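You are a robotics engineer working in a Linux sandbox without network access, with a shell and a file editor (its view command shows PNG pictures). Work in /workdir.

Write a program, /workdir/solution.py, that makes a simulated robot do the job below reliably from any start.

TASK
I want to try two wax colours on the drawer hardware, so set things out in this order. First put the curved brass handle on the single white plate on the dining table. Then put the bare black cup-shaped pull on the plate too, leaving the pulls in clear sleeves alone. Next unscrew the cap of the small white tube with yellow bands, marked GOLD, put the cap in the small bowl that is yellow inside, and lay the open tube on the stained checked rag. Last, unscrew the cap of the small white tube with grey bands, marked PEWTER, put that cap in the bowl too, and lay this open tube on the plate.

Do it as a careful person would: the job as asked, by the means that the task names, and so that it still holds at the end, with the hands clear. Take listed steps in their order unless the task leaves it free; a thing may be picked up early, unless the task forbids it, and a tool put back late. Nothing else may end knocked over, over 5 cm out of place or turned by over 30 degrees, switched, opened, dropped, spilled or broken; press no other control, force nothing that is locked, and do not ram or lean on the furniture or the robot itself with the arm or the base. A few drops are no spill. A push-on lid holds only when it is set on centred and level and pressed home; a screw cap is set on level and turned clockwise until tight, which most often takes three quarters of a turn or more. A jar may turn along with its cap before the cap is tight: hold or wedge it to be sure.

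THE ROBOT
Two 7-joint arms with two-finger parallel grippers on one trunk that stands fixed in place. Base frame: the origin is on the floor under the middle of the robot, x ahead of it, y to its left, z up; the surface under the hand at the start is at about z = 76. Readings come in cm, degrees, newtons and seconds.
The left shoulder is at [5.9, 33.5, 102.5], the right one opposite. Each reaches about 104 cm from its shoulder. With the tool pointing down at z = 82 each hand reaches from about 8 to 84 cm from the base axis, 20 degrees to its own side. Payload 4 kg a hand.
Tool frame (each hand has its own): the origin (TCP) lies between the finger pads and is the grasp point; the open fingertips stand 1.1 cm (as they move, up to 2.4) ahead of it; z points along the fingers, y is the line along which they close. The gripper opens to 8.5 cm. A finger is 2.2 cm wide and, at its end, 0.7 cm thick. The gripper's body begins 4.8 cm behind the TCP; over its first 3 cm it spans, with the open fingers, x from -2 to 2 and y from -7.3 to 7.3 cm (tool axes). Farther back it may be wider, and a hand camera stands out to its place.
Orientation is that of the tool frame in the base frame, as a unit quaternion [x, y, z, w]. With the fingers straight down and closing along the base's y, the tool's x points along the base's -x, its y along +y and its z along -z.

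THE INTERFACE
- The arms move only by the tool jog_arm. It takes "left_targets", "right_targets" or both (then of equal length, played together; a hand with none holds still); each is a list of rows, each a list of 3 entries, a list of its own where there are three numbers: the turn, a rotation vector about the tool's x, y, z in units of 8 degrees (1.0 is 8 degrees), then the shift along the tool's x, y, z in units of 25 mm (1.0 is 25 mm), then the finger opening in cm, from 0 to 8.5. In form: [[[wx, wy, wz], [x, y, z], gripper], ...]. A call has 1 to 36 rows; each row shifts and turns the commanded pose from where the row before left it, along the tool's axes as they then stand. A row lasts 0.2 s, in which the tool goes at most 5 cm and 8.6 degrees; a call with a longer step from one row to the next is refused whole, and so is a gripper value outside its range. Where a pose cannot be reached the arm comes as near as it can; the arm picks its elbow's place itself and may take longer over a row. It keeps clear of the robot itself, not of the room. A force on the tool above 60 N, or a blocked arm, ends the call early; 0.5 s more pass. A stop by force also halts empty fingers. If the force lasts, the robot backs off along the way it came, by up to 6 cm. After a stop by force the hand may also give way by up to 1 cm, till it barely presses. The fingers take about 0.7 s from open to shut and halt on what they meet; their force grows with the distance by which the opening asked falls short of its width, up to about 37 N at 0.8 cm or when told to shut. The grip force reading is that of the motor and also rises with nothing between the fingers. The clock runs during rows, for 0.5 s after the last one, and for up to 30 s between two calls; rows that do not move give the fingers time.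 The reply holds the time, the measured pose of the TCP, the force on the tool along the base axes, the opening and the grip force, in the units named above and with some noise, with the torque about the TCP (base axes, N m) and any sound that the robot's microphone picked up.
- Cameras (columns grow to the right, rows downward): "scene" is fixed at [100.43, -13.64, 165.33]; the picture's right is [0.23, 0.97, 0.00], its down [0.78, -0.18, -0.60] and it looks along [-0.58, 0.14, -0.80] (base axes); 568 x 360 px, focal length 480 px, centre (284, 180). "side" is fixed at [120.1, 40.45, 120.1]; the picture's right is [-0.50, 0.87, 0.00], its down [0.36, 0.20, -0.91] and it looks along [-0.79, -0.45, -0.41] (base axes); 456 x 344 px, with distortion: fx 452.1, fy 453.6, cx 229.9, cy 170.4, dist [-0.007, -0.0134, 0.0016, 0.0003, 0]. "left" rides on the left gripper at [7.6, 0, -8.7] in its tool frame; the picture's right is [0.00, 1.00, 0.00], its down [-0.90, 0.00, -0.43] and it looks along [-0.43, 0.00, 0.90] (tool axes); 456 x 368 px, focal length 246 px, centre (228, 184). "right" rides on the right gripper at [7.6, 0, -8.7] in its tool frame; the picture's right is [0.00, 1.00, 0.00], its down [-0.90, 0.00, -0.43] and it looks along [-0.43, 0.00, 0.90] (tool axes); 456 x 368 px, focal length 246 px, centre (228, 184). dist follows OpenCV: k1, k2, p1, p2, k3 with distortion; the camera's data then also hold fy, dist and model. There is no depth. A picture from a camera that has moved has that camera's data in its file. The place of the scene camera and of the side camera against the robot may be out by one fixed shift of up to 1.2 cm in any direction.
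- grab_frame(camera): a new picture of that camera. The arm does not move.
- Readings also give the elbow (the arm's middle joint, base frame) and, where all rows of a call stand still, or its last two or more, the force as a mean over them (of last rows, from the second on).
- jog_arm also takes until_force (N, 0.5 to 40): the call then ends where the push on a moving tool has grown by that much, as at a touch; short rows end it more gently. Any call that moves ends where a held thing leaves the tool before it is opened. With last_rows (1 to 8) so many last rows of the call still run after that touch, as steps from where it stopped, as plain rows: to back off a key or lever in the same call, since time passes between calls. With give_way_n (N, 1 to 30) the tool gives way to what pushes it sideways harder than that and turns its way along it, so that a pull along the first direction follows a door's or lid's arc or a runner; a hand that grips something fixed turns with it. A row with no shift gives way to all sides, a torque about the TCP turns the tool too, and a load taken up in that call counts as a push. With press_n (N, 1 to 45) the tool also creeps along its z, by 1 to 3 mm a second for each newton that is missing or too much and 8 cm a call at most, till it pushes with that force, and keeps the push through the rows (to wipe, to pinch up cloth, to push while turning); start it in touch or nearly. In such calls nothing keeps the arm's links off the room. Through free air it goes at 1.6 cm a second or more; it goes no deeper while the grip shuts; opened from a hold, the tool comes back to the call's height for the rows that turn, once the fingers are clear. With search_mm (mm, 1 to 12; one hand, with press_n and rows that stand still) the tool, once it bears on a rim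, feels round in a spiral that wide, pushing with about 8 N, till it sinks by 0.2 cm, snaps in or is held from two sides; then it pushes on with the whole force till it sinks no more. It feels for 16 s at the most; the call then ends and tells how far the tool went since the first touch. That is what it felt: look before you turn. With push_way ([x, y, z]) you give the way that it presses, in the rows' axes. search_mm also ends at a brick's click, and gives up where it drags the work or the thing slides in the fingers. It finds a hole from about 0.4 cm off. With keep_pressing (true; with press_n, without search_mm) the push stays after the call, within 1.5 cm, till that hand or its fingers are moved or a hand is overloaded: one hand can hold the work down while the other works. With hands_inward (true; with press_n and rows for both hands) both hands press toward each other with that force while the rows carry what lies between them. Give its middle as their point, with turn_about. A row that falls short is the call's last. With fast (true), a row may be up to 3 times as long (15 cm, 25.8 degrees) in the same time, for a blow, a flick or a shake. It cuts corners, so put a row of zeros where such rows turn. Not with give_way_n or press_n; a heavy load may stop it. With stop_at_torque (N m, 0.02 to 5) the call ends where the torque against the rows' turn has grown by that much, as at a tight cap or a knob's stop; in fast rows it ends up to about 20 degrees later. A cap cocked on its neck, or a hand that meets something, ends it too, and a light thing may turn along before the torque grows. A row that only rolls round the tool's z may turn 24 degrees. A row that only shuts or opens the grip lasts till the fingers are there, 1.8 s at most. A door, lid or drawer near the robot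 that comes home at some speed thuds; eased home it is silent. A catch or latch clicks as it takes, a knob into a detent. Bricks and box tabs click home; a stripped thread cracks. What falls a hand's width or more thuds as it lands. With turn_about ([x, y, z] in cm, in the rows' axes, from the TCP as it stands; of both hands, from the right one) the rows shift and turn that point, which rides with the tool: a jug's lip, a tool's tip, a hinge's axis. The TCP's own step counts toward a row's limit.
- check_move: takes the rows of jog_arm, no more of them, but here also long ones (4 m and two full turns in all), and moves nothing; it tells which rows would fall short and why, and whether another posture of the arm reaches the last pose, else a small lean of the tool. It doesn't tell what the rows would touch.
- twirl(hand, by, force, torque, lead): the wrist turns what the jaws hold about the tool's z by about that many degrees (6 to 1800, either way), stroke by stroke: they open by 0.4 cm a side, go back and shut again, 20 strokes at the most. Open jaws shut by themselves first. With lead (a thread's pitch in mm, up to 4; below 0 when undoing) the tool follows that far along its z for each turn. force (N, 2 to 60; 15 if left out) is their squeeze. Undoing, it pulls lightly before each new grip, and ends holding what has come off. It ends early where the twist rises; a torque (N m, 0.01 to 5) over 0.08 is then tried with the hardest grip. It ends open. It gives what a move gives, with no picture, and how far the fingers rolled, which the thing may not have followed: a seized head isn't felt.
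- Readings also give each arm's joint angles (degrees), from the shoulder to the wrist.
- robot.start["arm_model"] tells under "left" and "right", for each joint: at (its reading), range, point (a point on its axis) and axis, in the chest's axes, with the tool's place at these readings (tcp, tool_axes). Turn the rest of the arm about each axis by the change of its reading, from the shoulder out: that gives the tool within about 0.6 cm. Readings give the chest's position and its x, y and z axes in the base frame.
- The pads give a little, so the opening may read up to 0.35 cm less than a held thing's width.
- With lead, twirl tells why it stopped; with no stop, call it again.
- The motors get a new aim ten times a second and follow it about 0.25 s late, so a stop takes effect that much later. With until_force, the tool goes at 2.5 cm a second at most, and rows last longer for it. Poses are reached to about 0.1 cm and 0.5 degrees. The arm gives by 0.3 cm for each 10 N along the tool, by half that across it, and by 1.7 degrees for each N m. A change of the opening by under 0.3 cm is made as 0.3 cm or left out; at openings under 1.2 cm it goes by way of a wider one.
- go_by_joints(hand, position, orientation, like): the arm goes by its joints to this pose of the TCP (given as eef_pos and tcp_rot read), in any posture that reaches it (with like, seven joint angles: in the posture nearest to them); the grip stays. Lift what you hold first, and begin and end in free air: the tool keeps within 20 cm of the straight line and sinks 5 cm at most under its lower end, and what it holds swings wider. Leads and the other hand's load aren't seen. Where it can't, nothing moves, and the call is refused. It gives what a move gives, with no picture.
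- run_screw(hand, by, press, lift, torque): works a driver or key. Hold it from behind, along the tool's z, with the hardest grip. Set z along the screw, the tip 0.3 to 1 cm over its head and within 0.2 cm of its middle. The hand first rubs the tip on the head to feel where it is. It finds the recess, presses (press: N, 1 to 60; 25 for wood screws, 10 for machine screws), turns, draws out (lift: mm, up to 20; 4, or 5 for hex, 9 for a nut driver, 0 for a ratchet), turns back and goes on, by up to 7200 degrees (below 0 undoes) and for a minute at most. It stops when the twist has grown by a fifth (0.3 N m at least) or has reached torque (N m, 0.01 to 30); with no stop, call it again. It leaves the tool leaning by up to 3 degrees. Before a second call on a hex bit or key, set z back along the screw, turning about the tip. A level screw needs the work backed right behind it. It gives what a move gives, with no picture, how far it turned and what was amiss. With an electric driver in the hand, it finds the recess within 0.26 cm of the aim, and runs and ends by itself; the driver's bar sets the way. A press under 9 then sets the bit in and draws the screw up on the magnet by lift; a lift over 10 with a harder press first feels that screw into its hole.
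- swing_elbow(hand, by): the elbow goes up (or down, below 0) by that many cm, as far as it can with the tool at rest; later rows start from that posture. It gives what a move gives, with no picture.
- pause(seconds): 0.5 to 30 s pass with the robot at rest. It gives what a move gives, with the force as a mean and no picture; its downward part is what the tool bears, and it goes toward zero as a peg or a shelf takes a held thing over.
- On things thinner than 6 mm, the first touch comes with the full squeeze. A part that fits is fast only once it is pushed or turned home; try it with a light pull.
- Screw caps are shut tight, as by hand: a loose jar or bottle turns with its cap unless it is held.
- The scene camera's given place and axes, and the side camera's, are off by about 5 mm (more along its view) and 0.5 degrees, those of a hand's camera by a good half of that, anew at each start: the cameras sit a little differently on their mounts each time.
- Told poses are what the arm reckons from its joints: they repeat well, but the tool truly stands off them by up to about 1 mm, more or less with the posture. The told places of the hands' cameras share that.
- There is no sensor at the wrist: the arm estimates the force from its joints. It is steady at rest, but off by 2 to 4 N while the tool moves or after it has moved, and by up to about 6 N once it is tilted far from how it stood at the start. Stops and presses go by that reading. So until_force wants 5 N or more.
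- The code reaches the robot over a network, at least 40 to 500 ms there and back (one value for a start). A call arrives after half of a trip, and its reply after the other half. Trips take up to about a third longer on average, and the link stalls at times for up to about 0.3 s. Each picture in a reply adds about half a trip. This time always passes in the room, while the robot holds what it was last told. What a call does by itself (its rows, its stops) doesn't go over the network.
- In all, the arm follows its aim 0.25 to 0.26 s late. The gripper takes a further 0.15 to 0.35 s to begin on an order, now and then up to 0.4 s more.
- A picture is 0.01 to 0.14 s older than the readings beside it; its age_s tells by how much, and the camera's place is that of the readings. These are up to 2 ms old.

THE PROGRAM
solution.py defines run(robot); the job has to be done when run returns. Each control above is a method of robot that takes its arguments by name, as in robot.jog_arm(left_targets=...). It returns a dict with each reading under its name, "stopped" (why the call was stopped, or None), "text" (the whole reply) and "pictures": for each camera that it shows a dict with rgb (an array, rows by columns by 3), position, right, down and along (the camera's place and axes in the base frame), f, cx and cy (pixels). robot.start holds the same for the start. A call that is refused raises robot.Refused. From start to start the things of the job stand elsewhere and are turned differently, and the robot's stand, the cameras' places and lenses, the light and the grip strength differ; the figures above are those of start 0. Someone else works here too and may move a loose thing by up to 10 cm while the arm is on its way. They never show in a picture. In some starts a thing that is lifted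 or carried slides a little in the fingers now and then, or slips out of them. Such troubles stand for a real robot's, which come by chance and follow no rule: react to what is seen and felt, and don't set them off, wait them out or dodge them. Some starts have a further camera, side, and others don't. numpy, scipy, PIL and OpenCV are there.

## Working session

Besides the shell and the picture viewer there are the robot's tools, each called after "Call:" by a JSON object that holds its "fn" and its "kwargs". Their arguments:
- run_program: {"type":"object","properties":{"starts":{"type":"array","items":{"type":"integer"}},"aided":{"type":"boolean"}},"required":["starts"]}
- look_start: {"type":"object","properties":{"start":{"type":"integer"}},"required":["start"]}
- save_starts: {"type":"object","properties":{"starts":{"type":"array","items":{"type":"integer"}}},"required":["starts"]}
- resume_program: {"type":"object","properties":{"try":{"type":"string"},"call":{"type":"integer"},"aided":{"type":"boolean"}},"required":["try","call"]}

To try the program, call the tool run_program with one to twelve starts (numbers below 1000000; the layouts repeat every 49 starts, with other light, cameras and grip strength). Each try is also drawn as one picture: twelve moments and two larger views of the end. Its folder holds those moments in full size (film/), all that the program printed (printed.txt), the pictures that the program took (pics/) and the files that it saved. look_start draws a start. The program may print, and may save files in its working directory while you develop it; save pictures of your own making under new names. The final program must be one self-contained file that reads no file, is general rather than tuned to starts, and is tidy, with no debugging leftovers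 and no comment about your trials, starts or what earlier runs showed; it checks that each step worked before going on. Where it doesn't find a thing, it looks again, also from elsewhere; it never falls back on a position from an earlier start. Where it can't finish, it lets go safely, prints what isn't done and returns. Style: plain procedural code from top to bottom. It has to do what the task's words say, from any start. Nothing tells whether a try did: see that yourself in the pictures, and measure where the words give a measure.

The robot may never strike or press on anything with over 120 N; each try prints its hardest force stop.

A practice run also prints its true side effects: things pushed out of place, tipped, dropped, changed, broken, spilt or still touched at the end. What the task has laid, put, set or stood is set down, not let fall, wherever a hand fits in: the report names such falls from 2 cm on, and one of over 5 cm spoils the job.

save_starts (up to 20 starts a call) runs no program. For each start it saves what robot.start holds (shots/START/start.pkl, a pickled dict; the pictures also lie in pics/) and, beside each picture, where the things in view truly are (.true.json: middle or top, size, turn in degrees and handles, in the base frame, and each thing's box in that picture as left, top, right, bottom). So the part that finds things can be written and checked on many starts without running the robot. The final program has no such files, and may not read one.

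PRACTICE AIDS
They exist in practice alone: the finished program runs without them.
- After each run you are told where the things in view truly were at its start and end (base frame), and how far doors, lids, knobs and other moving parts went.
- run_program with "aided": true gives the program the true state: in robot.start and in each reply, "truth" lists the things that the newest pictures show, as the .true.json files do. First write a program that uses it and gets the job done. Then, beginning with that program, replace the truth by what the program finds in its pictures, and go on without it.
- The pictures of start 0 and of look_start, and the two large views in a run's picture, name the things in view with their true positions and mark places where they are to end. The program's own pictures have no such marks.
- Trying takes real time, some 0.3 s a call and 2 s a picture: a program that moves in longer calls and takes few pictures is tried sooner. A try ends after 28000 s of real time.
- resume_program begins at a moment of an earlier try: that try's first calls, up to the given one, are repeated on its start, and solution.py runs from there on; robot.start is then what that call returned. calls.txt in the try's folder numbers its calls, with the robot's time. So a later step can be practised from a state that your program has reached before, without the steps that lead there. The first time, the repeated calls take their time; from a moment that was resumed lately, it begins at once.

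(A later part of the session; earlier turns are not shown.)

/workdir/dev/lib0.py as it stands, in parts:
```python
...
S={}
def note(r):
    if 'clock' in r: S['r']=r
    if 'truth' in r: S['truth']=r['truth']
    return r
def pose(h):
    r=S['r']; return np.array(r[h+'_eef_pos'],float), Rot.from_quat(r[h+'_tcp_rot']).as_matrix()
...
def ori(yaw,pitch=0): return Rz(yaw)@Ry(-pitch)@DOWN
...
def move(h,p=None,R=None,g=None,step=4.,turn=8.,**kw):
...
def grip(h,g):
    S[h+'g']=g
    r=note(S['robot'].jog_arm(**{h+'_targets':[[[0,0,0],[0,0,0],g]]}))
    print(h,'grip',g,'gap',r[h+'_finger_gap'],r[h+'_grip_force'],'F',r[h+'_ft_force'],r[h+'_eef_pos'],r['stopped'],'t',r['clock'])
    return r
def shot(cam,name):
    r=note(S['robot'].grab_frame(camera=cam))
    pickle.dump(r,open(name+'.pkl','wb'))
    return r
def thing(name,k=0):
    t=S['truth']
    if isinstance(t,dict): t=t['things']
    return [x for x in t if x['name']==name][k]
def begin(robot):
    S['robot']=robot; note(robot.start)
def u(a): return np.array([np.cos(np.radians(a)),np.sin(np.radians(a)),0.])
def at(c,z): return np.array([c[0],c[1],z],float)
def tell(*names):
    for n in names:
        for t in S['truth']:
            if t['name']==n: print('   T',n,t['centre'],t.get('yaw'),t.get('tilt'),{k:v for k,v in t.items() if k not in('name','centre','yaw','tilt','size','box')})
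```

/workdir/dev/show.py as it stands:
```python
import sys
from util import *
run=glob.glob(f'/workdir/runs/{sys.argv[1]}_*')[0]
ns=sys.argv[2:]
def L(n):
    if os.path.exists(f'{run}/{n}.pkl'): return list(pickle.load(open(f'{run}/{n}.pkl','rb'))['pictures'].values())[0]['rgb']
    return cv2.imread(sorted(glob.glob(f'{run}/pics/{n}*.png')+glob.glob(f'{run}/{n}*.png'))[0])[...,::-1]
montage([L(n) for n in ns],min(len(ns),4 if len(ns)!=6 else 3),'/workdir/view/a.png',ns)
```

View /workdir/view/a.png

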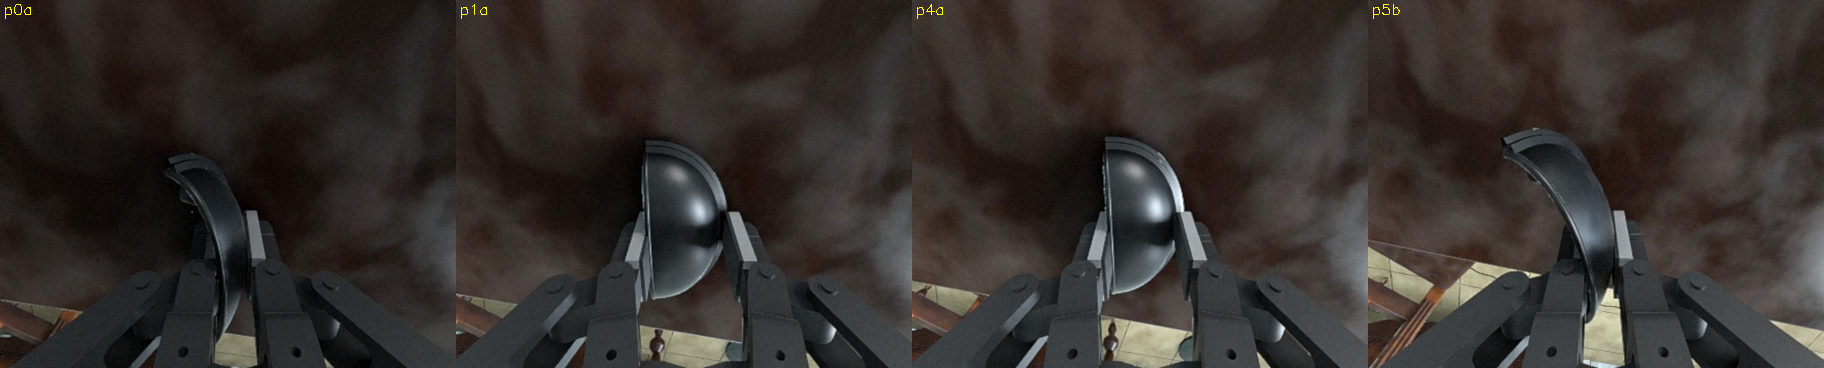

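```bash
cd /workdir; cat dev/lib0.py > solution.py; cat >> solution.py <<'E'
def capnear(p):
    return min([t for t in S['truth'] if t['name']=='tube cap'],key=lambda t:np.linalg.norm(np.array(t['centre'])-p))
def run(robot):
    begin(robot); S['leftg']=1.2; S['q']=1
    move('left',[48,-6,84],ori(140,-10))
    move('left',[48,-6,84],ori(80,-23)); shot('left','l0')
    pl,Rl=pose('left')
    a=Rl@np.array([np.cos(.122),0,-np.sin(.122)])
    c=np.array(capnear(pl)['centre']); print('cap in hand',Rl.T@(c-pl)); tell('gold wax tube')
    move('right',[46,-24,95],ori(-100,-30),g=3.5)
    R=ori(-100,-60); print(a,R[:,2])
    move('right',c+a*6,R); shot('right','r0'); shot('left','l1'); shot('side','s0')
    move('right',c+a*2.05,R,step=.5,until_force=6); shot('right','r1'); shot('left','l2'); shot('scene','s1')
    r=note(robot.twirl(hand='right',by=-720,force=20,lead=-1.5,torque=1)); print(r['text'])
    tell('gold wax tube','tube cap')
    shot('left','l3')
    pr,Rr=pose('right')
    move('right',pr+a*4,step=.5,until_force=10); tell('gold wax tube','tube cap')
    shot('left','l4');shot('right','r4');shot('side','s4')
E
```

```text
(no output)
```

Call:
{"fn": "resume_program", "kwargs": {"try": "005_start0", "call": 42, "aided": true}}

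```text
start 0: the program ran to its end; ended at 149 s after 18 calls; force stops 0; side effects: gold tube is still touched; picture: runs/007_start0/film.png
truly, at the start (base frame, cm): curved brass handle middle [64.0, 10.8, 76.5], turned -166.0 degrees; tea plate middle [43.5, 8.6, 77.0], turned 6.0 degrees; cup pull middle [66.3, 30.0, 77.1], turned 103.0 degrees; gold wax tube middle [46.6, -8.6, 76.7], turned 110.0 degrees; small bowl middle [40.1, -39.2, 78.3], turned -133.0 degrees; checked rag middle [42.9, 28.0, 76.3], its own corners [[37.8, 36.7, 76.8], [35.5, 26.0, 76.3], [52.8, 20.3, 76.1], [53.7, 24.9, 76.6]], 100% lying open; pewter wax tube middle [45.3, -19.0, 76.7], turned 120.0 degrees; tube cap middle [48.5, -17.1, 77.2], turned 120.0 degrees; tube cap middle [50.1, -7.3, 77.2], turned 110.0 degrees; pull sleeve middle [61.9, -19.3, 77.0], its own corners [[65.4, -11.6, 76.8], [56.2, -12.8, 76.4], [59.2, -27.1, 77.0], [67.3, -25.7, 77.0]], 92% lying open; wrapped cup pull middle [62.2, -20.4, 77.2], turned 100.0 degrees; pull sleeve middle [62.7, -1.8, 77.0], its own corners [[55.8, -6.7, 76.9], [64.4, -10.3, 76.4], [69.0, 3.6, 77.0], [61.2, 6.4, 77.0]], 93% lying open; wrapped cup pull middle [63.0, -0.7, 77.2], turned -110.0 degrees; empty sleeve middle [56.0, -37.8, 76.1], its own corners [[52.7, -46.2, 76.2], [61.9, -44.5, 76.3], [59.2, -29.8, 76.1], [50.2, -31.4, 76.3]], 100% lying open; machine screw middle [75.2, 14.5, 76.4], turned 37.0 degrees; machine screw middle [75.8, 14.2, 76.4], turned -142.0 degrees
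truly, at the end (base frame, cm): curved brass handle middle [44.8, 4.6, 78.0], turned -160.0 degrees; tea plate middle [43.5, 8.7, 77.0], turned 6.0 degrees; cup pull middle [65.9, 29.9, 77.1], turned 103.0 degrees; gold wax tube middle [47.9, -6.1, 82.0], turned -14.0 degrees; small bowl middle [40.1, -39.2, 78.3], turned -133.0 degrees; checked rag middle [42.9, 28.0, 76.3], its own corners [[37.8, 36.7, 76.8], [35.5, 26.0, 76.3], [52.8, 20.3, 76.1], [53.7, 24.9, 76.6]], 100% lying open; pewter wax tube middle [45.3, -19.0, 76.7], turned 120.0 degrees; tube cap middle [48.5, -17.1, 77.2], turned 120.0 degrees; tube cap middle [41.1, -0.5, 76.8], turned -40.0 degrees; pull sleeve middle [62.6, -1.8, 76.9], its own corners [[55.8, -6.7, 76.7], [64.4, -10.3, 76.4], [69.0, 3.6, 77.0], [61.3, 6.4, 77.1]], 93% lying open; wrapped cup pull middle [63.0, -0.7, 77.2], turned -110.0 degrees; pull sleeve middle [61.9, -19.3, 77.0], its own corners [[65.4, -11.6, 76.8], [56.2, -12.8, 76.4], [59.2, -27.1, 77.0], [67.3, -25.7, 77.0]], 92% lying open; wrapped cup pull middle [62.2, -20.4, 77.2], turned 100.0 degrees; empty sleeve middle [56.0, -37.8, 76.1], its own corners [[52.7, -46.2, 76.2], [61.9, -44.5, 76.3], [59.2, -29.8, 76.1], [50.2, -31.4, 76.3]], 100% lying open; pull sleeve middle [73.2, -35.0, 77.0], its own corners [[65.3, -32.2, 76.8], [67.3, -41.4, 76.4], [81.3, -37.1, 77.0], [79.2, -29.2, 77.1]], 92% lying open; machine screw middle [75.8, 14.2, 76.4], turned -142.0 degrees
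left move [48. -6. 84.] err [-0.01 -0.02  0.03] 0.5 stop  F [-0.7, -1.4, 1.4] gap 2.33 35.6 q [45.1, 40.6, 3.2, 88.8, -2.4, 40.2, -1.0]
left move [48. -6. 84.] err [ 0.02 -0.1   0.06] 0.25 stop  F [-0.9, -0.9, -0.2] gap 2.33 34.4 q [13.1, 47.3, -31.9, 88.2, 3.1, 39.6, 63.8]
cap in hand [ 2.74744917 -0.32556261  1.43928177]
   T gold wax tube [48.2, -5.9, 81.9] -12.0 60 {'foot_top_z': [79.0, 84.8]}
right move [ 46. -24.  95.] err [ 0.07 -0.02  0.  ] 0.17 stop  F [-0.6, 1.0, 1.9] gap 3.47 0.0 q [-34.1, 22.9, -32.6, 110.2, -23.5, 49.4, 99.2]
[-0.14970799 -0.85430597  0.49774374] [ 0.15038373  0.85286853 -0.5       ]
right move [ 46.9  -14.33  86.79] err [ 0.01 -0.05 -0.03] 0.28 stop  F [-0.5, 0.2, 2.9] gap 3.47 0.1 q [-46.9, 59.9, -52.8, 120.1, -44.8, 23.3, 135.1]
right move [ 47.49 -10.95  84.82] err [-0.06  0.09  0.07] 0.23 stop  F [-1.5, 0.3, 3.9] gap 3.47 0.1 q [-43.4, 66.2, -56.2, 120.2, -46.8, 14.8, 137.3]
clock: 145.9
left_eef_pos: [47.84, -6.25, 84.13]
left_tcp_rot: [-0.628, 0.752, -0.128, -0.154]
left_ft_force: [-1.1, -1.3, 0.4]
left_moment: [0.14, -0.24, -0.13]
left_finger_gap: 2.33
left_grip_force: 34.7
left_joint angles: [13.1, 47.2, -32.1, 88.5, 3.1, 39.3, 63.8]
left_elbow: [36.0, 26.72, 131.31]
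right_eef_pos: [47.08, -11.76, 85.1]
right_tcp_rot: [-0.223, 0.835, 0.459, 0.204]
right_ft_force: [0.3, 1.2, 1.7]
right_moment: [-0.12, 0.1, -0.03]
right_finger_gap: 1.49
right_grip_force: 37.1
right_joint angles: [-52.8, 92.0, -85.0, 119.5, 69.0, 29.6, 158.4]
right_elbow: [30.5, -67.19, 101.61]
chest position: [0.01, 0.01, 102.47]
chest axes: [[1.0, 0.0, 0.0], [0.0, 1.0, 0.0], [0.0, 0.0, 1.0]]
fingers rolled: -670.0
strokes: 5
stopped: it has come off its thread and is still held
   T gold wax tube [47.9, -6.1, 82.0] -14.0 61 {'foot_top_z': [79.1, 84.9]}
   T tube cap [47.4, -10.1, 84.2] -55.0 61 {'foot_top_z': [83.0, 85.4]}
   T tube cap [48.5, -17.1, 77.2] 120.0 83 {'foot_top_z': [76.2, 78.1]}
right move [ 46.48 -15.18  87.09] err [0.02 0.06 0.07] 0.0 stop  F [-1.2, 0.8, 2.8] gap 3.47 0.0 q [-58.0, 92.6, -89.8, 119.6, 62.9, 36.0, 163.4]
   T gold wax tube [47.9, -6.1, 82.0] -14.0 61 {'foot_top_z': [79.1, 84.9]}
   T tube cap [48.5, -17.1, 77.2] 120.0 83 {'foot_top_z': [76.2, 78.1]}
   T tube cap [41.1, -0.5, 76.8] -40.0 90 {'foot_top_z': [75.9, 77.6]}
```

```bash
cd /workdir; cat runs/007*/printed.txt | cut -c1-250; cd dev; python3 show.py 007 l0 r0 l1 s0 r1 l2 s1 l3 l4 r4 s4
```

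```text
left move [48. -6. 84.] err [-0.01 -0.02  0.03] 0.5 stop  F [-0.7, -1.4, 1.4] gap 2.33 35.6 q [45.1, 40.6, 3.2, 88.8, -2.4, 40.2, -1.0]
left move [48. -6. 84.] err [ 0.02 -0.1   0.06] 0.25 stop  F [-0.9, -0.9, -0.2] gap 2.33 34.4 q [13.1, 47.3, -31.9, 88.2, 3.1, 39.6, 63.8]
cap in hand [ 2.74744917 -0.32556261  1.43928177]
   T gold wax tube [48.2, -5.9, 81.9] -12.0 60 {'foot_top_z': [79.0, 84.8]}
right move [ 46. -24.  95.] err [ 0.07 -0.02  0.  ] 0.17 stop  F [-0.6, 1.0, 1.9] gap 3.47 0.0 q [-34.1, 22.9, -32.6, 110.2, -23.5, 49.4, 99.2]
[-0.14970799 -0.85430597  0.49774374] [ 0.15038373  0.85286853 -0.5       ]
right move [ 46.9  -14.33  86.79] err [ 0.01 -0.05 -0.03] 0.28 stop  F [-0.5, 0.2, 2.9] gap 3.47 0.1 q [-46.9, 59.9, -52.8, 120.1, -44.8, 23.3, 135.1]
right move [ 47.49 -10.95  84.82] err [-0.06  0.09  0.07] 0.23 stop  F [-1.5, 0.3, 3.9] gap 3.47 0.1 q [-43.4, 66.2, -56.2, 120.2, -46.8, 14.8, 137.3]
clock: 145.9
left_eef_pos: [47.84, -6.25, 84.13]
left_tcp_rot: [-0.628, 0.752, -0.128, -0.154]
left_ft_force: [-1.1, -1.3, 0.4]
left_moment: [0.14, -0.24, -0.13]
left_finger_gap: 2.33
left_grip_force: 34.7
left_joint angles: [13.1, 47.2, -32.1, 88.5, 3.1, 39.3, 63.8]
left_elbow: [36.0, 26.72, 131.31]
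right_eef_pos: [47.08, -11.76, 85.1]
right_tcp_rot: [-0.223, 0.835, 0.459, 0.204]
right_ft_force: [0.3, 1.2, 1.7]
right_moment: [-0.12, 0.1, -0.03]
right_finger_gap: 1.49
right_grip_force: 37.1
right_joint angles: [-52.8, 92.0, -85.0, 119.5, 69.0, 29.6, 158.4]
right_elbow: [30.5, -67.19, 101.61]
chest position: [0.01, 0.01, 102.47]
chest axes: [[1.0, 0.0, 0.0], [0.0, 1.0, 0.0], [0.0, 0.0, 1.0]]
fingers rolled: -670.0
strokes: 5
stopped: it has come off its thread and is still held
   T gold wax tube [47.9, -6.1, 82.0] -14.0 61 {'foot_top_z': [79.1, 84.9]}
   T tube cap [47.4, -10.1, 84.2] -55.0 61 {'foot_top_z': [83.0, 85.4]}
   T tube cap [48.5, -17.1, 77.2] 120.0 83 {'foot_top_z': [76.2, 78.1]}
right move [ 46.48 -15.18  87.09] err [0.02 0.06 0.07] 0.0 stop  F [-1.2, 0.8, 2.8] gap 3.47 0.0 q [-58.0, 92.6, -89.8, 119.6, 62.9, 36.0, 163.4]
   T gold wax tube [47.9, -6.1, 82.0] -14.0 61 {'foot_top_z': [79.1, 84.9]}
   T tube cap [48.5, -17.1, 77.2] 120.0 83 {'foot_top_z': [76.2, 78.1]}
   T tube cap [41.1, -0.5, 76.8] -40.0 90 {'foot_top_z': [75.9, 77.6]}
```

View /workdir/view/a.png

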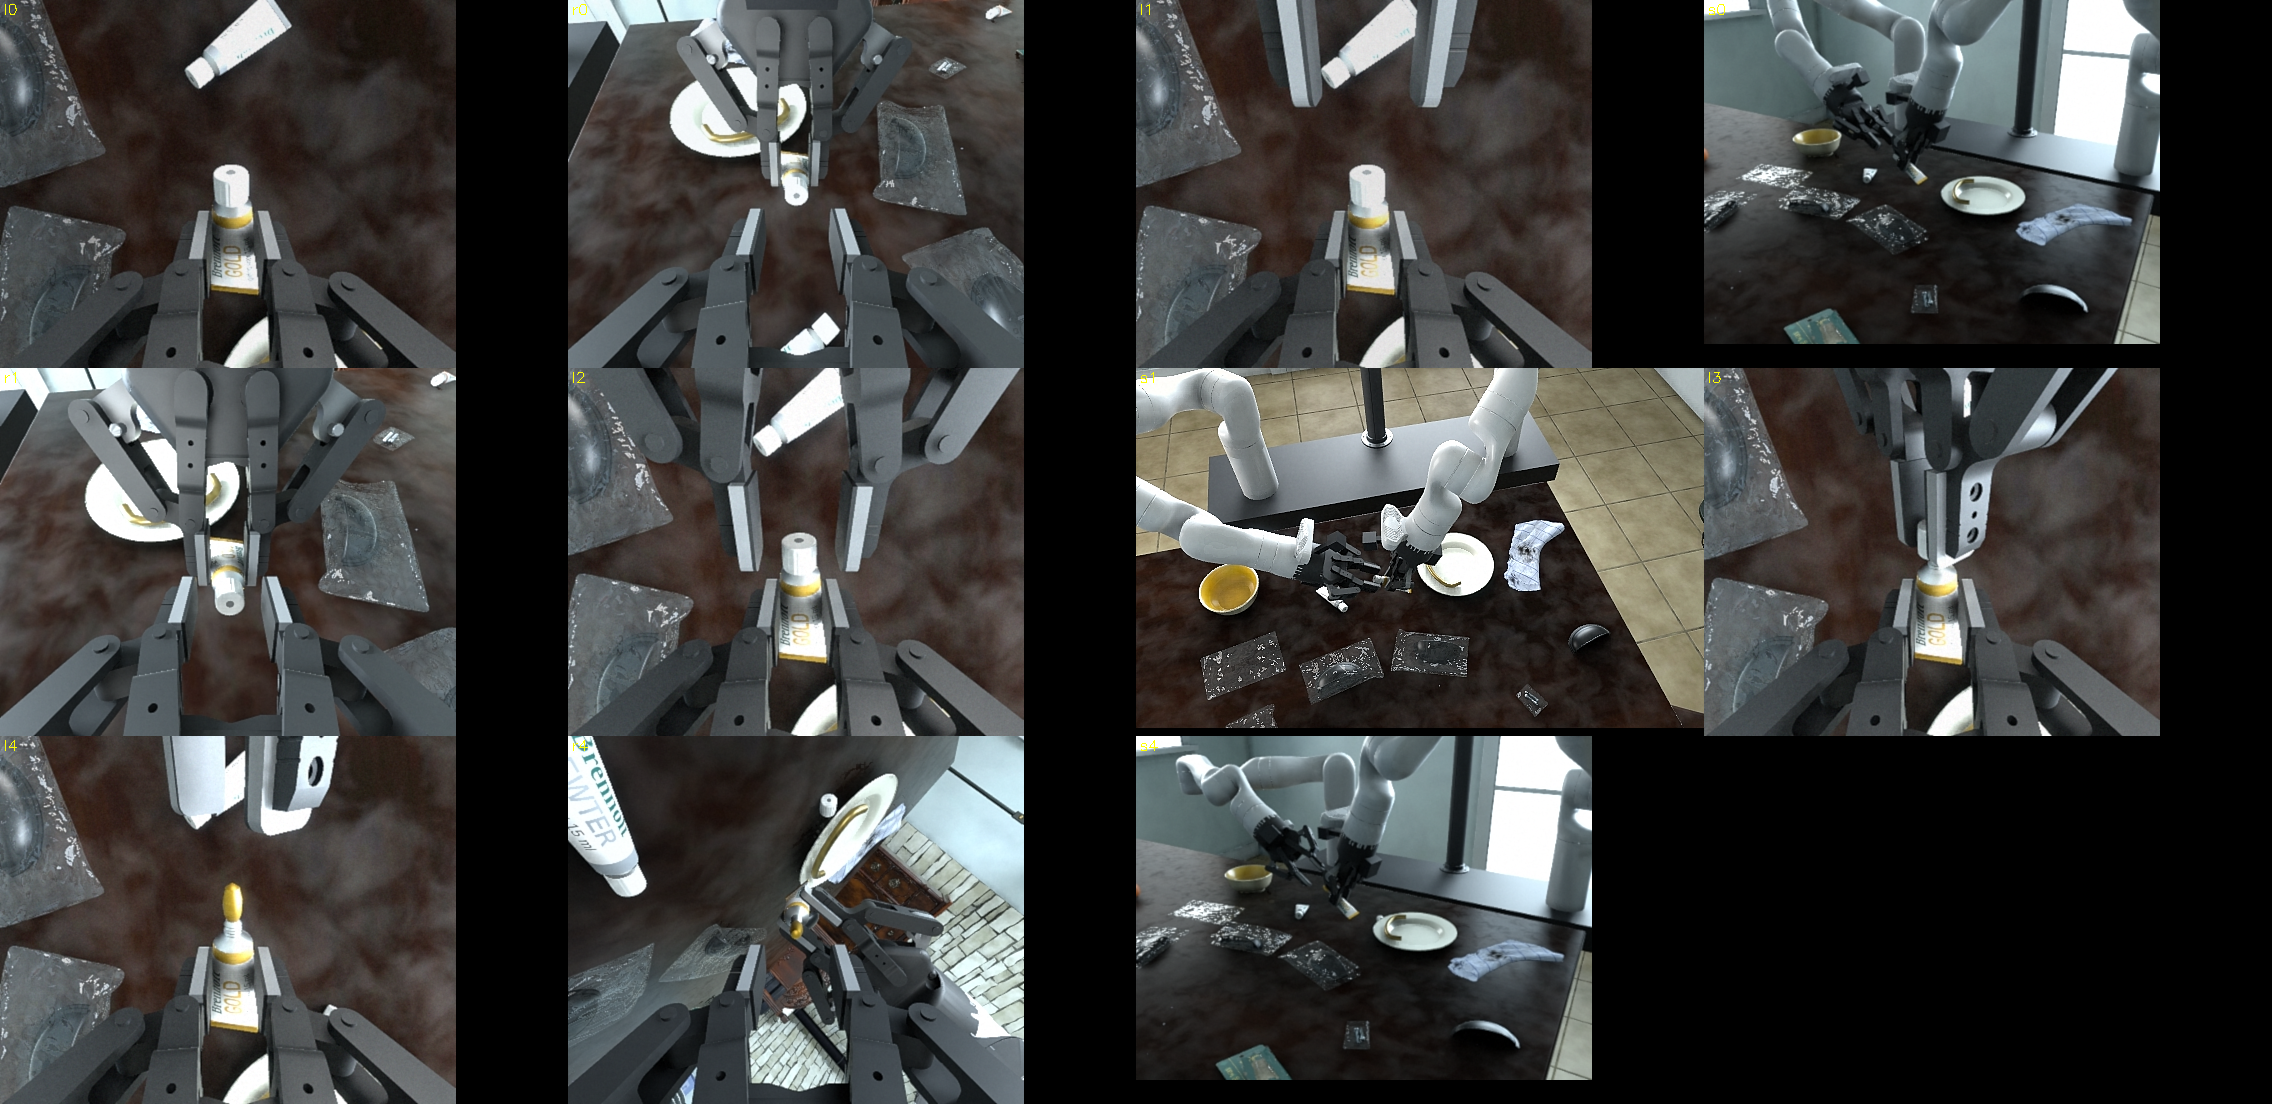

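```bash
cd /workdir; cat >> dev/lib0.py <<'E'
def capnear(p):
    return min([t for t in S['truth'] if t['name']=='tube cap'],key=lambda t:np.linalg.norm(np.array(t['centre'])-p))
def tw(**k):
    r=note(S['robot'].twirl(hand='right',**k)); print('twirl',k,r['clock'],r['text'].split('\n')[-3:],r['stopped'],r['right_finger_gap'],r['left_finger_gap'],r['left_grip_force'],r['right_eef_pos'],r['right_joint angles']); return r
E
cat dev/lib0.py > solution.py; cat >> solution.py <<'E'
def run(robot):
    begin(robot); S['leftg']=1.2
    grip('left',2.15)
    move('left',[48,-6,84],ori(140,-10))
    move('left',[48,-6,84],ori(80,-33)); shot('left','l0')
    pl,Rl=pose('left')
    a=Rl@np.array([np.cos(.122),0,-np.sin(.122)])
    c=np.array(capnear(pl)['centre']); print('cap in hand',Rl.T@(c-pl)); tell('gold wax tube')
    move('right',[46,-24,95],ori(-100,-30),g=3.5)
    R=ori(-100,-50)
    move('right',c+a*6,R)
    move('right',c+a*2.05,R,step=.5,until_force=6)
    r=tw(by=-900,force=20,lead=-1.5,torque=1)
    tell('gold wax tube','tube cap')
    pr,Rr=pose('right')
    move('right',pr+a*4,g=0,step=.5,until_force=10); tell('gold wax tube','tube cap')
    note(robot.pause(seconds=10))
    shot('left','l1');shot('right','r1')
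    for k,g in enumerate([1.85,2.2,1.75,2.2,1.6,2.2]):
        grip('left',g); note(robot.pause(seconds=5)); shot('left',f'm{k}')
    print('\n'*1500)
E
```

```text
(no output)
```

Call:
{"fn": "resume_program", "kwargs": {"try": "005_start0", "call": 42, "aided": true}}

```text
start 0: the program ran to its end; ended at 154 s after 30 calls; force stops 0; side effects: gold tube is still touched; picture: runs/008_start0/film.png
truly, at the start (base frame, cm): curved brass handle middle [64.0, 10.8, 76.5], turned -166.0 degrees; tea plate middle [43.5, 8.6, 77.0], turned 6.0 degrees; cup pull middle [66.3, 30.0, 77.1], turned 103.0 degrees; gold wax tube middle [46.6, -8.6, 76.7], turned 110.0 degrees; small bowl middle [40.1, -39.2, 78.3], turned -133.0 degrees; checked rag middle [42.9, 28.0, 76.3], its own corners [[37.8, 36.7, 76.8], [35.5, 26.0, 76.3], [52.8, 20.3, 76.1], [53.7, 24.9, 76.6]], 100% lying open; pewter wax tube middle [45.3, -19.0, 76.7], turned 120.0 degrees; tube cap middle [48.5, -17.1, 77.2], turned 120.0 degrees; tube cap middle [50.1, -7.3, 77.2], turned 110.0 degrees; pull sleeve middle [61.9, -19.3, 77.0], its own corners [[65.4, -11.6, 76.8], [56.2, -12.8, 76.4], [59.2, -27.1, 77.0], [67.3, -25.7, 77.0]], 92% lying open; wrapped cup pull middle [62.2, -20.4, 77.2], turned 100.0 degrees; pull sleeve middle [62.7, -1.8, 77.0], its own corners [[55.8, -6.7, 76.9], [64.4, -10.3, 76.4], [69.0, 3.6, 77.0], [61.2, 6.4, 77.0]], 93% lying open; wrapped cup pull middle [63.0, -0.7, 77.2], turned -110.0 degrees; empty sleeve middle [56.0, -37.8, 76.1], its own corners [[52.7, -46.2, 76.2], [61.9, -44.5, 76.3], [59.2, -29.8, 76.1], [50.2, -31.4, 76.3]], 100% lying open; machine screw middle [75.2, 14.5, 76.4], turned 37.0 degrees; machine screw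 middle [75.8, 14.2, 76.4], turned -142.0 degrees
truly, at the end (base frame, cm): curved brass handle middle [44.8, 4.6, 78.0], turned -160.0 degrees; tea plate middle [43.5, 8.7, 77.0], turned 6.0 degrees; cup pull middle [65.9, 29.9, 77.1], turned 103.0 degrees; gold wax tube middle [46.3, -11.1, 84.2], turned 171.0 degrees; small bowl middle [40.1, -39.2, 78.3], turned -133.0 degrees; checked rag middle [42.9, 28.0, 76.3], its own corners [[37.8, 36.7, 76.8], [35.5, 26.0, 76.3], [52.8, 20.3, 76.1], [53.7, 24.9, 76.6]], 100% lying open; pewter wax tube middle [45.3, -19.0, 76.7], turned 120.0 degrees; tube cap middle [45.0, -10.1, 80.7], turned 171.0 degrees; tube cap middle [48.5, -17.1, 77.2], turned 120.0 degrees; pull sleeve middle [62.6, -1.8, 76.9], its own corners [[55.8, -6.7, 76.7], [64.4, -10.3, 76.4], [69.0, 3.6, 77.0], [61.3, 6.4, 77.1]], 93% lying open; wrapped cup pull middle [63.0, -0.7, 77.2], turned -110.0 degrees; pull sleeve middle [61.9, -19.3, 77.0], its own corners [[65.4, -11.6, 76.8], [56.2, -12.8, 76.4], [59.2, -27.1, 77.0], [67.3, -25.7, 77.0]], 92% lying open; wrapped cup pull middle [62.2, -20.4, 77.2], turned 100.0 degrees; empty sleeve middle [56.0, -37.8, 76.1], its own corners [[52.7, -46.2, 76.2], [61.9, -44.5, 76.3], [59.2, -29.8, 76.1], [50.2, -31.4, 76.3]], 100% lying open; machine screw middle [75.8, 14.2, 76.4], turned -142.0 degrees; machine screw middle [75.2, 14.5, 76.4], turned 37.0 degrees
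.0 154 {'foot_top_z': [77.3, 85.8]}
   T tube cap [45.7, -7.2, 78.1] 170.0 154 {'foot_top_z': [77.0, 79.1]}
   T tube cap [48.5, -17.1, 77.2] 120.0 83 {'foot_top_z': [76.2, 78.1]}
right move [ 44.87 -11.86  81.76] err [-0.19  0.11  0.12] 0.15 stop  F [-0.9, 0.4, 2.1] gap 1.77 36.9
   T gold wax tube [46.3, -11.1, 84.2] 170.0 154 {'foot_top_z': [80.0, 88.5]}
   T tube cap [45.0, -10.1, 80.8] 170.0 154 {'foot_top_z': [79.7, 81.8]}
   T tube cap [48.5, -17.1, 77.2] 120.0 83 {'foot_top_z': [76.2, 78.1]}
left grip 1.85 gap 1.83 0.0 F [-0.8, -0.9, 1.0] [48.01, -6.02, 83.98] None t 112.5
left grip 2.2 gap 2.23 0.0 F [-0.9, -0.8, 1.0] [48.01, -6.02, 83.98] None t 119.7
left grip 1.75 gap 1.77 0.1 F [-0.7, -0.8, 1.0] [48.02, -6.02, 83.98] None t 126.7
left grip 2.2 gap 2.23 0.1 F [-0.6, -0.9, 1.1] [48.01, -6.02, 83.98] None t 133.6
left grip 1.6 gap 1.64 0.1 F [-0.7, -0.9, 1.1] [48.01, -6.02, 83.98] None t 140.7
left grip 2.2 gap 2.23 0.1 F [-0.7, -0.8, 1.1] [48.02, -6.02, 83.98] None t 147.7
```

```bash
cd /workdir; cat runs/008*/printed.txt | cut -c1-300 | grep .; cd dev; python3 show.py 008 l1 r1 m0 m1 m2 m3 m4 m5
```

```text
left grip 2.15 gap 2.17 0.1 F [0.1, -1.5, -1.3] [47.32, -8.32, 86.04] None t 76.1
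left move [48. -6. 84.] err [-0.01 -0.01  0.04] 0.46 stop  F [-0.3, -2.3, 0.5] gap 2.17 0.2
left move [48. -6. 84.] err [ 0.06 -0.04 -0.06] 0.31 stop  F [-0.4, -0.1, -0.4] gap 2.17 0.0
cap in hand [-3.06258499  2.31897619  6.29839048]
   T gold wax tube [45.3, -10.3, 76.7] -7.0 86 {'foot_top_z': [75.1, 78.3]}
right move [ 46. -24.  95.] err [ 0.05 -0.05  0.02] 0.17 stop  F [-0.5, 0.0, 1.4] gap 3.53 0.0
right move [ 44.83 -11.03  80.86] err [-0.03  0.04  0.04] 0.11 stop  F [-0.5, -0.2, 2.0] gap 3.53 0.0
right move [45.34 -8.05 78.32] err [ 0.   -0.01 -0.04] 0.11 stop  F [0.1, 0.7, 2.5] gap 3.53 0.0
twirl {'by': -900, 'force': 20, 'lead': -1.5, 'torque': 1} 97.7 ['fingers rolled: -150.0', 'strokes: 2', 'stopped: it has come off its thread and is still held'] it has come off its thread and is still held 1.77 2.17 0.8 [45.38, -8.84, 79.18] [-35.6, 67.7, -55.5, 123.4, 61.0, -0.3, 176.5]
   T gold wax tube [47.0, -8.2, 81.5] 170.0 154 {'foot_top_z': [77.3, 85.8]}
   T tube cap [45.7, -7.2, 78.1] 170.0 154 {'foot_top_z': [77.0, 79.1]}
   T tube cap [48.5, -17.1, 77.2] 120.0 83 {'foot_top_z': [76.2, 78.1]}
right move [ 44.87 -11.86  81.76] err [-0.19  0.11  0.12] 0.15 stop  F [-0.9, 0.4, 2.1] gap 1.77 36.9
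   T gold wax tube [46.3, -11.1, 84.2] 170.0 154 {'foot_top_z': [80.0, 88.5]}
   T tube cap [45.0, -10.1, 80.8] 170.0 154 {'foot_top_z': [79.7, 81.8]}
   T tube cap [48.5, -17.1, 77.2] 120.0 83 {'foot_top_z': [76.2, 78.1]}
left grip 1.85 gap 1.83 0.0 F [-0.8, -0.9, 1.0] [48.01, -6.02, 83.98] None t 112.5
left grip 2.2 gap 2.23 0.0 F [-0.9, -0.8, 1.0] [48.01, -6.02, 83.98] None t 119.7
left grip 1.75 gap 1.77 0.1 F [-0.7, -0.8, 1.0] [48.02, -6.02, 83.98] None t 126.7
left grip 2.2 gap 2.23 0.1 F [-0.6, -0.9, 1.1] [48.01, -6.02, 83.98] None t 133.6
left grip 1.6 gap 1.64 0.1 F [-0.7, -0.9, 1.1] [48.01, -6.02, 83.98] None t 140.7
left grip 2.2 gap 2.23 0.1 F [-0.7, -0.8, 1.1] [48.02, -6.02, 83.98] None t 147.7
```

View /workdir/view/a.png

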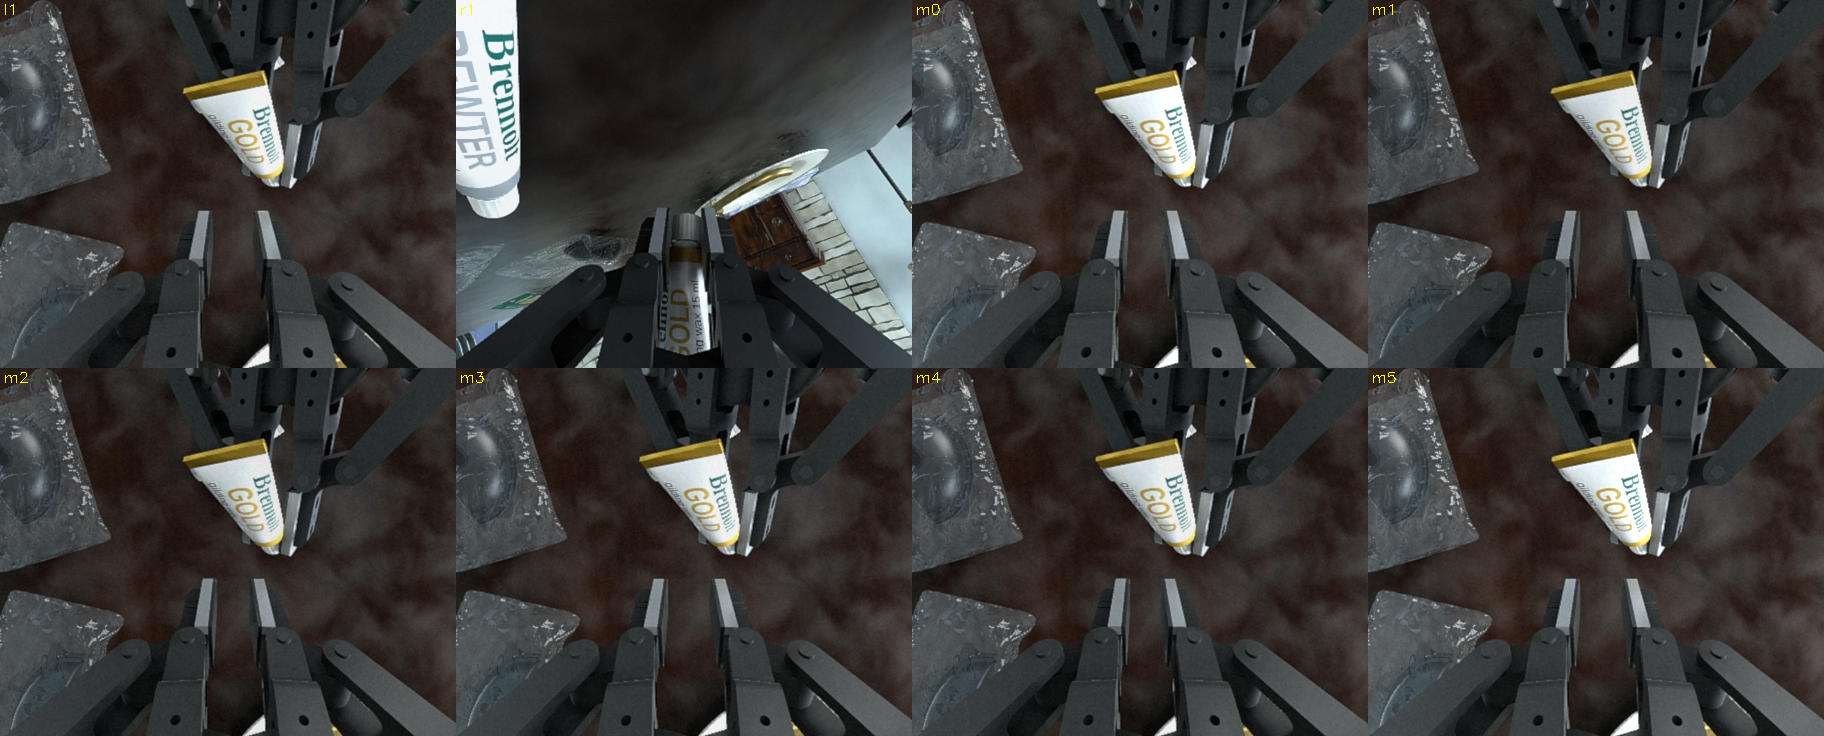

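```bash
cd /workdir; cat >> dev/lib0.py <<'E'
import builtins
def print(*a):
    with open('log.txt','a') as f: builtins.print(*a,file=f)
E
cat dev/lib0.py > solution.py; cat >> solution.py <<'E'
def run(robot):
    begin(robot); S['leftg']=4.5; h='left'
    for seq in [[2.2],[2.1,1.8,2.1],[1.4,2.0],[1.4,2.1],[1.4,2.2],[1.0,1.95],[1.95,2.05,2.15,2.05]]:
        print('---',seq)
        t=thing('gold wax tube'); c=np.array(t['centre'])+u(t['yaw']-90)*0.8
        move(h,at(c,78.55),ori(t['yaw']+90),g=4)
        grip(h,seq[0]); move(h,at(c,79.1)); tell(t['name'])
        for g in seq[1:]:
            grip(h,g); tell(t['name'])
        move(h,at(c,78.55)); grip(h,4)
E
```

```text
(no output)
```

Call:
{"fn": "resume_program", "kwargs": {"try": "005_start0", "call": 38, "aided": true}}

```text
start 0: the program ran to its end; ended at 117 s after 44 calls; force stops 0; side effects: none; picture: runs/009_start0/film.png
truly, at the start (base frame, cm): curved brass handle middle [64.0, 10.8, 76.5], turned -166.0 degrees; tea plate middle [43.5, 8.6, 77.0], turned 6.0 degrees; cup pull middle [66.3, 30.0, 77.1], turned 103.0 degrees; gold wax tube middle [46.6, -8.6, 76.7], turned 110.0 degrees; small bowl middle [40.1, -39.2, 78.3], turned -133.0 degrees; checked rag middle [42.9, 28.0, 76.3], its own corners [[37.8, 36.7, 76.8], [35.5, 26.0, 76.3], [52.8, 20.3, 76.1], [53.7, 24.9, 76.6]], 100% lying open; pewter wax tube middle [45.3, -19.0, 76.7], turned 120.0 degrees; tube cap middle [48.5, -17.1, 77.2], turned 120.0 degrees; tube cap middle [50.1, -7.3, 77.2], turned 110.0 degrees; pull sleeve middle [61.9, -19.3, 77.0], its own corners [[65.4, -11.6, 76.8], [56.2, -12.8, 76.4], [59.2, -27.1, 77.0], [67.3, -25.7, 77.0]], 92% lying open; wrapped cup pull middle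 [62.2, -20.4, 77.2], turned 100.0 degrees; pull sleeve middle [62.7, -1.8, 77.0], its own corners [[55.8, -6.7, 76.9], [64.4, -10.3, 76.4], [69.0, 3.6, 77.0], [61.2, 6.4, 77.0]], 93% lying open; wrapped cup pull middle [63.0, -0.7, 77.2], turned -110.0 degrees; empty sleeve middle [56.0, -37.8, 76.1], its own corners [[52.7, -46.2, 76.2], [61.9, -44.5, 76.3], [59.2, -29.8, 76.1], [50.2, -31.4, 76.3]], 100% lying open; machine screw middle [75.2, 14.5, 76.4], turned 37.0 degrees; machine screw middle [75.8, 14.2, 76.4], turned -142.0 degrees
truly, at the end (base frame, cm): curved brass handle middle [44.8, 4.6, 78.0], turned -160.0 degrees; tea plate middle [43.5, 8.7, 77.0], turned 6.0 degrees; cup pull middle [65.9, 29.9, 77.1], turned 103.0 degrees; gold wax tube middle [46.8, -9.6, 76.7], turned 117.0 degrees; small bowl middle [40.1, -39.2, 78.3], turned -133.0 degrees; checked rag middle [42.9, 28.0, 76.3], its own corners [[37.8, 36.7, 76.8], [35.5, 26.0, 76.3], [52.8, 20.3, 76.1], [53.7, 24.9, 76.6]], 100% lying open; pewter wax tube middle [45.3, -19.0, 76.7], turned 120.0 degrees; tube cap middle [50.2, -7.8, 77.2], turned 117.0 degrees; tube cap middle [48.5, -17.1, 77.2], turned 120.0 degrees; pull sleeve middle [62.6, -1.8, 76.9], its own corners [[55.8, -6.7, 76.7], [64.4, -10.3, 76.4], [69.0, 3.6, 77.0], [61.3, 6.4, 77.1]], 93% lying open; pull sleeve middle [61.9, -19.3, 77.0], its own corners [[65.4, -11.6, 76.8], [56.2, -12.8, 76.4], [59.2, -27.1, 77.0], [67.3, -25.7, 77.0]], 92% lying open; wrapped cup pull middle [63.0, -0.7, 77.2], turned -110.0 degrees; wrapped cup pull middle [62.2, -20.4, 77.2], turned 100.0 degrees; empty sleeve middle [56.0, -37.8, 76.1], its own corners [[52.7, -46.2, 76.2], [61.9, -44.5, 76.3], [59.2, -29.8, 76.1], [50.2,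 -31.4, 76.3]], 100% lying open; pull sleeve middle [73.2, -35.0, 77.0], its own corners [[65.3, -32.2, 76.8], [67.3, -41.4, 76.4], [81.3, -37.1, 77.0], [79.2, -29.2, 77.1]], 92% lying open; wrapped cup pull middle [74.3, -34.7, 77.2], turned -165.0 degrees
```

```bash
cd /workdir; cat runs/009*/log.txt | grep -v "78.55\] err\|grip 4" | sed "s/{'foot.*//; s/F \[[^]]*\]//"
```

```text
--- [2.2]
left grip 2.2 gap 2.36 4.1  [47.34, -8.38, 78.59] None t 71.9
left move [47.35 -8.33 79.1 ] err [-0.02 -0.02  0.02] 0.11 stop   gap 2.36 3.8
   T gold wax tube [46.7, -8.7, 77.2] 111.0 83 
--- [2.1, 1.8, 2.1]
left grip 2.1 gap 2.36 6.2  [47.42, -8.39, 78.55] None t 77.0
left move [47.45 -8.31 79.1 ] err [-0.01  0.08 -0.03] 0.11 stop   gap 2.36 6.2
   T gold wax tube [46.8, -8.6, 77.2] 112.0 83 
left grip 1.8 gap 2.36 20.1  [47.45, -8.26, 79.04] None t 79.0
   T gold wax tube [46.8, -8.6, 77.2] 112.0 83 
left grip 2.1 gap 2.36 8.3  [47.45, -8.26, 79.03] None t 80.4
   T gold wax tube [46.8, -8.6, 77.2] 112.0 83 
--- [1.4, 2.0]
left grip 1.4 gap 2.36 29.8  [47.57, -8.35, 78.59] None t 84.5
left move [47.54 -8.4  79.1 ] err [-0.06 -0.01 -0.06] 0.16 stop   gap 2.36 30.4
   T gold wax tube [46.7, -8.8, 77.1] 113.0 83 
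left grip 2.0 gap 2.36 9.5  [47.49, -8.41, 79.04] None t 86.7
   T gold wax tube [46.7, -8.8, 77.1] 112.0 83 
--- [1.4, 2.1]
left grip 1.4 gap 2.36 35.9  [47.59, -8.52, 78.5] None t 91.6
left move [47.64 -8.5  79.1 ] err [ 0.04 -0.01 -0.02] 0.0 stop   gap 2.36 36.2
   T gold wax tube [47.0, -8.9, 77.3] 113.0 83 
left grip 2.1 gap 2.36 6.4  [47.68, -8.51, 79.07] None t 93.8
   T gold wax tube [47.0, -8.9, 77.3] 113.0 83 
--- [1.4, 2.2]
left grip 1.4 gap 2.36 30.7  [47.57, -8.55, 78.56] None t 97.9
left move [47.54 -8.59 79.1 ] err [-0.06 -0.   -0.06] 0.0 stop   gap 2.36 30.3
   T gold wax tube [46.8, -9.0, 77.1] 113.0 83 
left grip 2.2 gap 2.2 0.0  [47.48, -8.61, 79.07] None t 100.3
   T gold wax tube [46.6, -9.0, 76.7] 114.0 83 
--- [1.0, 1.95]
left grip 1.0 gap 2.36 36.8  [47.43, -8.98, 78.58] None t 104.6
left move [47.43 -8.97 79.1 ] err [-0.03  0.03  0.02] 0.0 stop   gap 2.36 36.8
   T gold wax tube [46.7, -9.4, 77.2] 116.0 83 
left grip 1.95 gap 2.36 13.6  [47.4, -8.94, 79.1] None t 106.8
   T gold wax tube [46.7, -9.4, 77.2] 116.0 83 
--- [1.95, 2.05, 2.15, 2.05]
left grip 1.95 gap 2.36 11.0  [47.53, -9.14, 78.53] None t 111.1
left move [47.53 -9.16 79.1 ] err [-0.06 -0.01  0.  ] 0.0 stop   gap 2.36 11.1
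   T gold wax tube [46.8, -9.6, 77.3] 117.0 83 
left grip 2.05 gap 2.36 10.5  [47.53, -9.16, 79.15] None t 112.7
   T gold wax tube [46.8, -9.6, 77.3] 117.0 83 
left grip 2.15 gap 2.36 10.2  [47.53, -9.15, 79.14] None t 113.6
   T gold wax tube [46.8, -9.6, 77.3] 117.0 83 
left grip 2.05 gap 2.36 10.5  [47.53, -9.15, 79.14] None t 114.4
   T gold wax tube [46.8, -9.6, 77.3] 117.0 83 
```

```bash
cd /workdir; cat dev/lib0.py > solution.py; cat >> solution.py <<'E'
def run(robot):
    begin(robot); S['leftg']=1.2
    grip('left',2.05)
    move('left',[47.35,-8.33,84],step=1)
    move('left',[48,-6,84],ori(140,-10))
    move('left',[48,-6,84],ori(80,-33)); shot('left','l0')
    pl,Rl=pose('left')
    a=Rl@np.array([np.cos(.122),0,-np.sin(.122)])
    c=np.array(capnear(pl)['centre']); print('cap in hand',Rl.T@(c-pl)); tell('gold wax tube')
    if c[2]<80: return
    move('right',[46,-24,95],ori(-100,-30),g=3.5)
    R=ori(-100,-50)
    move('right',c+a*6,R)
    move('right',c+a*2.05,R,step=.5,until_force=6)
    r=tw(by=-900,force=20,lead=-1.5,torque=1)
    tell('gold wax tube','tube cap')
    pr,Rr=pose('right')
    move('right',pr+a*4,g=0 if 'held' in r['text'] else 3,step=.5,until_force=10); tell('gold wax tube','tube cap')
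    note(robot.pause(seconds=20))
    shot('left','l1');shot('right','r1')
    for k,g in enumerate([2.05,1.92,1.8,2.05,1.6,2.05]):
        if k==1: S['leftg']=1.92; r=note(robot.jog_arm(left_targets=[[[0,0,0],[0,0,0.001],1.6]]*1+[[[0,0,0],[0,0,0],1.92]]*2))
        grip('left',g); note(robot.pause(seconds=5)); shot('left',f'm{k}')
E
```

```text
(no output)
```

Call:
{"fn": "resume_program", "kwargs": {"try": "005_start0", "call": 38, "aided": true}}

```text
start 0: the program ran to its end; ended at 218 s after 32 calls; force stops 0; side effects: none; picture: runs/010_start0/film.png
truly, at the start (base frame, cm): curved brass handle middle [64.0, 10.8, 76.5], turned -166.0 degrees; tea plate middle [43.5, 8.6, 77.0], turned 6.0 degrees; cup pull middle [66.3, 30.0, 77.1], turned 103.0 degrees; gold wax tube middle [46.6, -8.6, 76.7], turned 110.0 degrees; small bowl middle [40.1, -39.2, 78.3], turned -133.0 degrees; checked rag middle [42.9, 28.0, 76.3], its own corners [[37.8, 36.7, 76.8], [35.5, 26.0, 76.3], [52.8, 20.3, 76.1], [53.7, 24.9, 76.6]], 100% lying open; pewter wax tube middle [45.3, -19.0, 76.7], turned 120.0 degrees; tube cap middle [48.5, -17.1, 77.2], turned 120.0 degrees; tube cap middle [50.1, -7.3, 77.2], turned 110.0 degrees; pull sleeve middle [61.9, -19.3, 77.0], its own corners [[65.4, -11.6, 76.8], [56.2, -12.8, 76.4], [59.2, -27.1, 77.0], [67.3, -25.7, 77.0]], 92% lying open; wrapped cup pull middle [62.2, -20.4, 77.2], turned 100.0 degrees; pull sleeve middle [62.7, -1.8, 77.0], its own corners [[55.8, -6.7, 76.9], [64.4, -10.3, 76.4], [69.0, 3.6, 77.0], [61.2, 6.4, 77.0]], 93% lying open; wrapped cup pull middle [63.0, -0.7, 77.2], turned -110.0 degrees; empty sleeve middle [56.0, -37.8, 76.1], its own corners [[52.7, -46.2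, 76.2], [61.9, -44.5, 76.3], [59.2, -29.8, 76.1], [50.2, -31.4, 76.3]], 100% lying open; machine screw middle [75.2, 14.5, 76.4], turned 37.0 degrees; machine screw middle [75.8, 14.2, 76.4], turned -142.0 degrees
truly, at the end (base frame, cm): curved brass handle middle [44.8, 4.6, 78.0], turned -160.0 degrees; tea plate middle [43.5, 8.7, 77.0], turned 6.0 degrees; cup pull middle [65.9, 29.9, 77.1], turned 103.0 degrees; gold wax tube middle [44.5, -7.2, 76.7], turned -27.0 degrees; small bowl middle [40.1, -39.2, 78.3], turned -133.0 degrees; checked rag middle [42.9, 28.0, 76.3], its own corners [[37.8, 36.7, 76.8], [35.5, 26.0, 76.3], [52.8, 20.3, 76.1], [53.7, 24.9, 76.6]], 100% lying open; pewter wax tube middle [45.3, -19.0, 76.7], turned 120.0 degrees; tube cap middle [55.3, -8.1, 76.7], turned 157.0 degrees; tube cap middle [48.5, -17.1, 77.2], turned 120.0 degrees; pull sleeve middle [62.7, -1.8, 76.9], its own corners [[55.8, -6.8, 76.7], [64.4, -10.3, 76.4], [69.0, 3.6, 77.0], [61.3, 6.4, 77.1]], 94% lying open; wrapped cup pull middle [63.0, -0.7, 77.2], turned -110.0 degrees; pull sleeve middle [61.9, -19.3, 77.0], its own corners [[65.4, -11.6, 76.8], [56.2, -12.8, 76.4], [59.2, -27.1, 77.0], [67.3, -25.7, 77.0]], 92% lying open; wrapped cup pull middle [62.2, -20.4, 77.2], turned 100.0 degrees; empty sleeve middle [56.0, -37.8, 76.1], its own corners [[52.7, -46.2, 76.2], [61.9, -44.5, 76.3], [59.2, -29.8, 76.1], [50.2, -31.4, 76.3]], 100% lying open; machine screw middle [75.8, 14.2, 76.4], turned -142.0 degrees; machine screw middle [75.2, 14.5, 76.4], turned 37.0 degrees
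```

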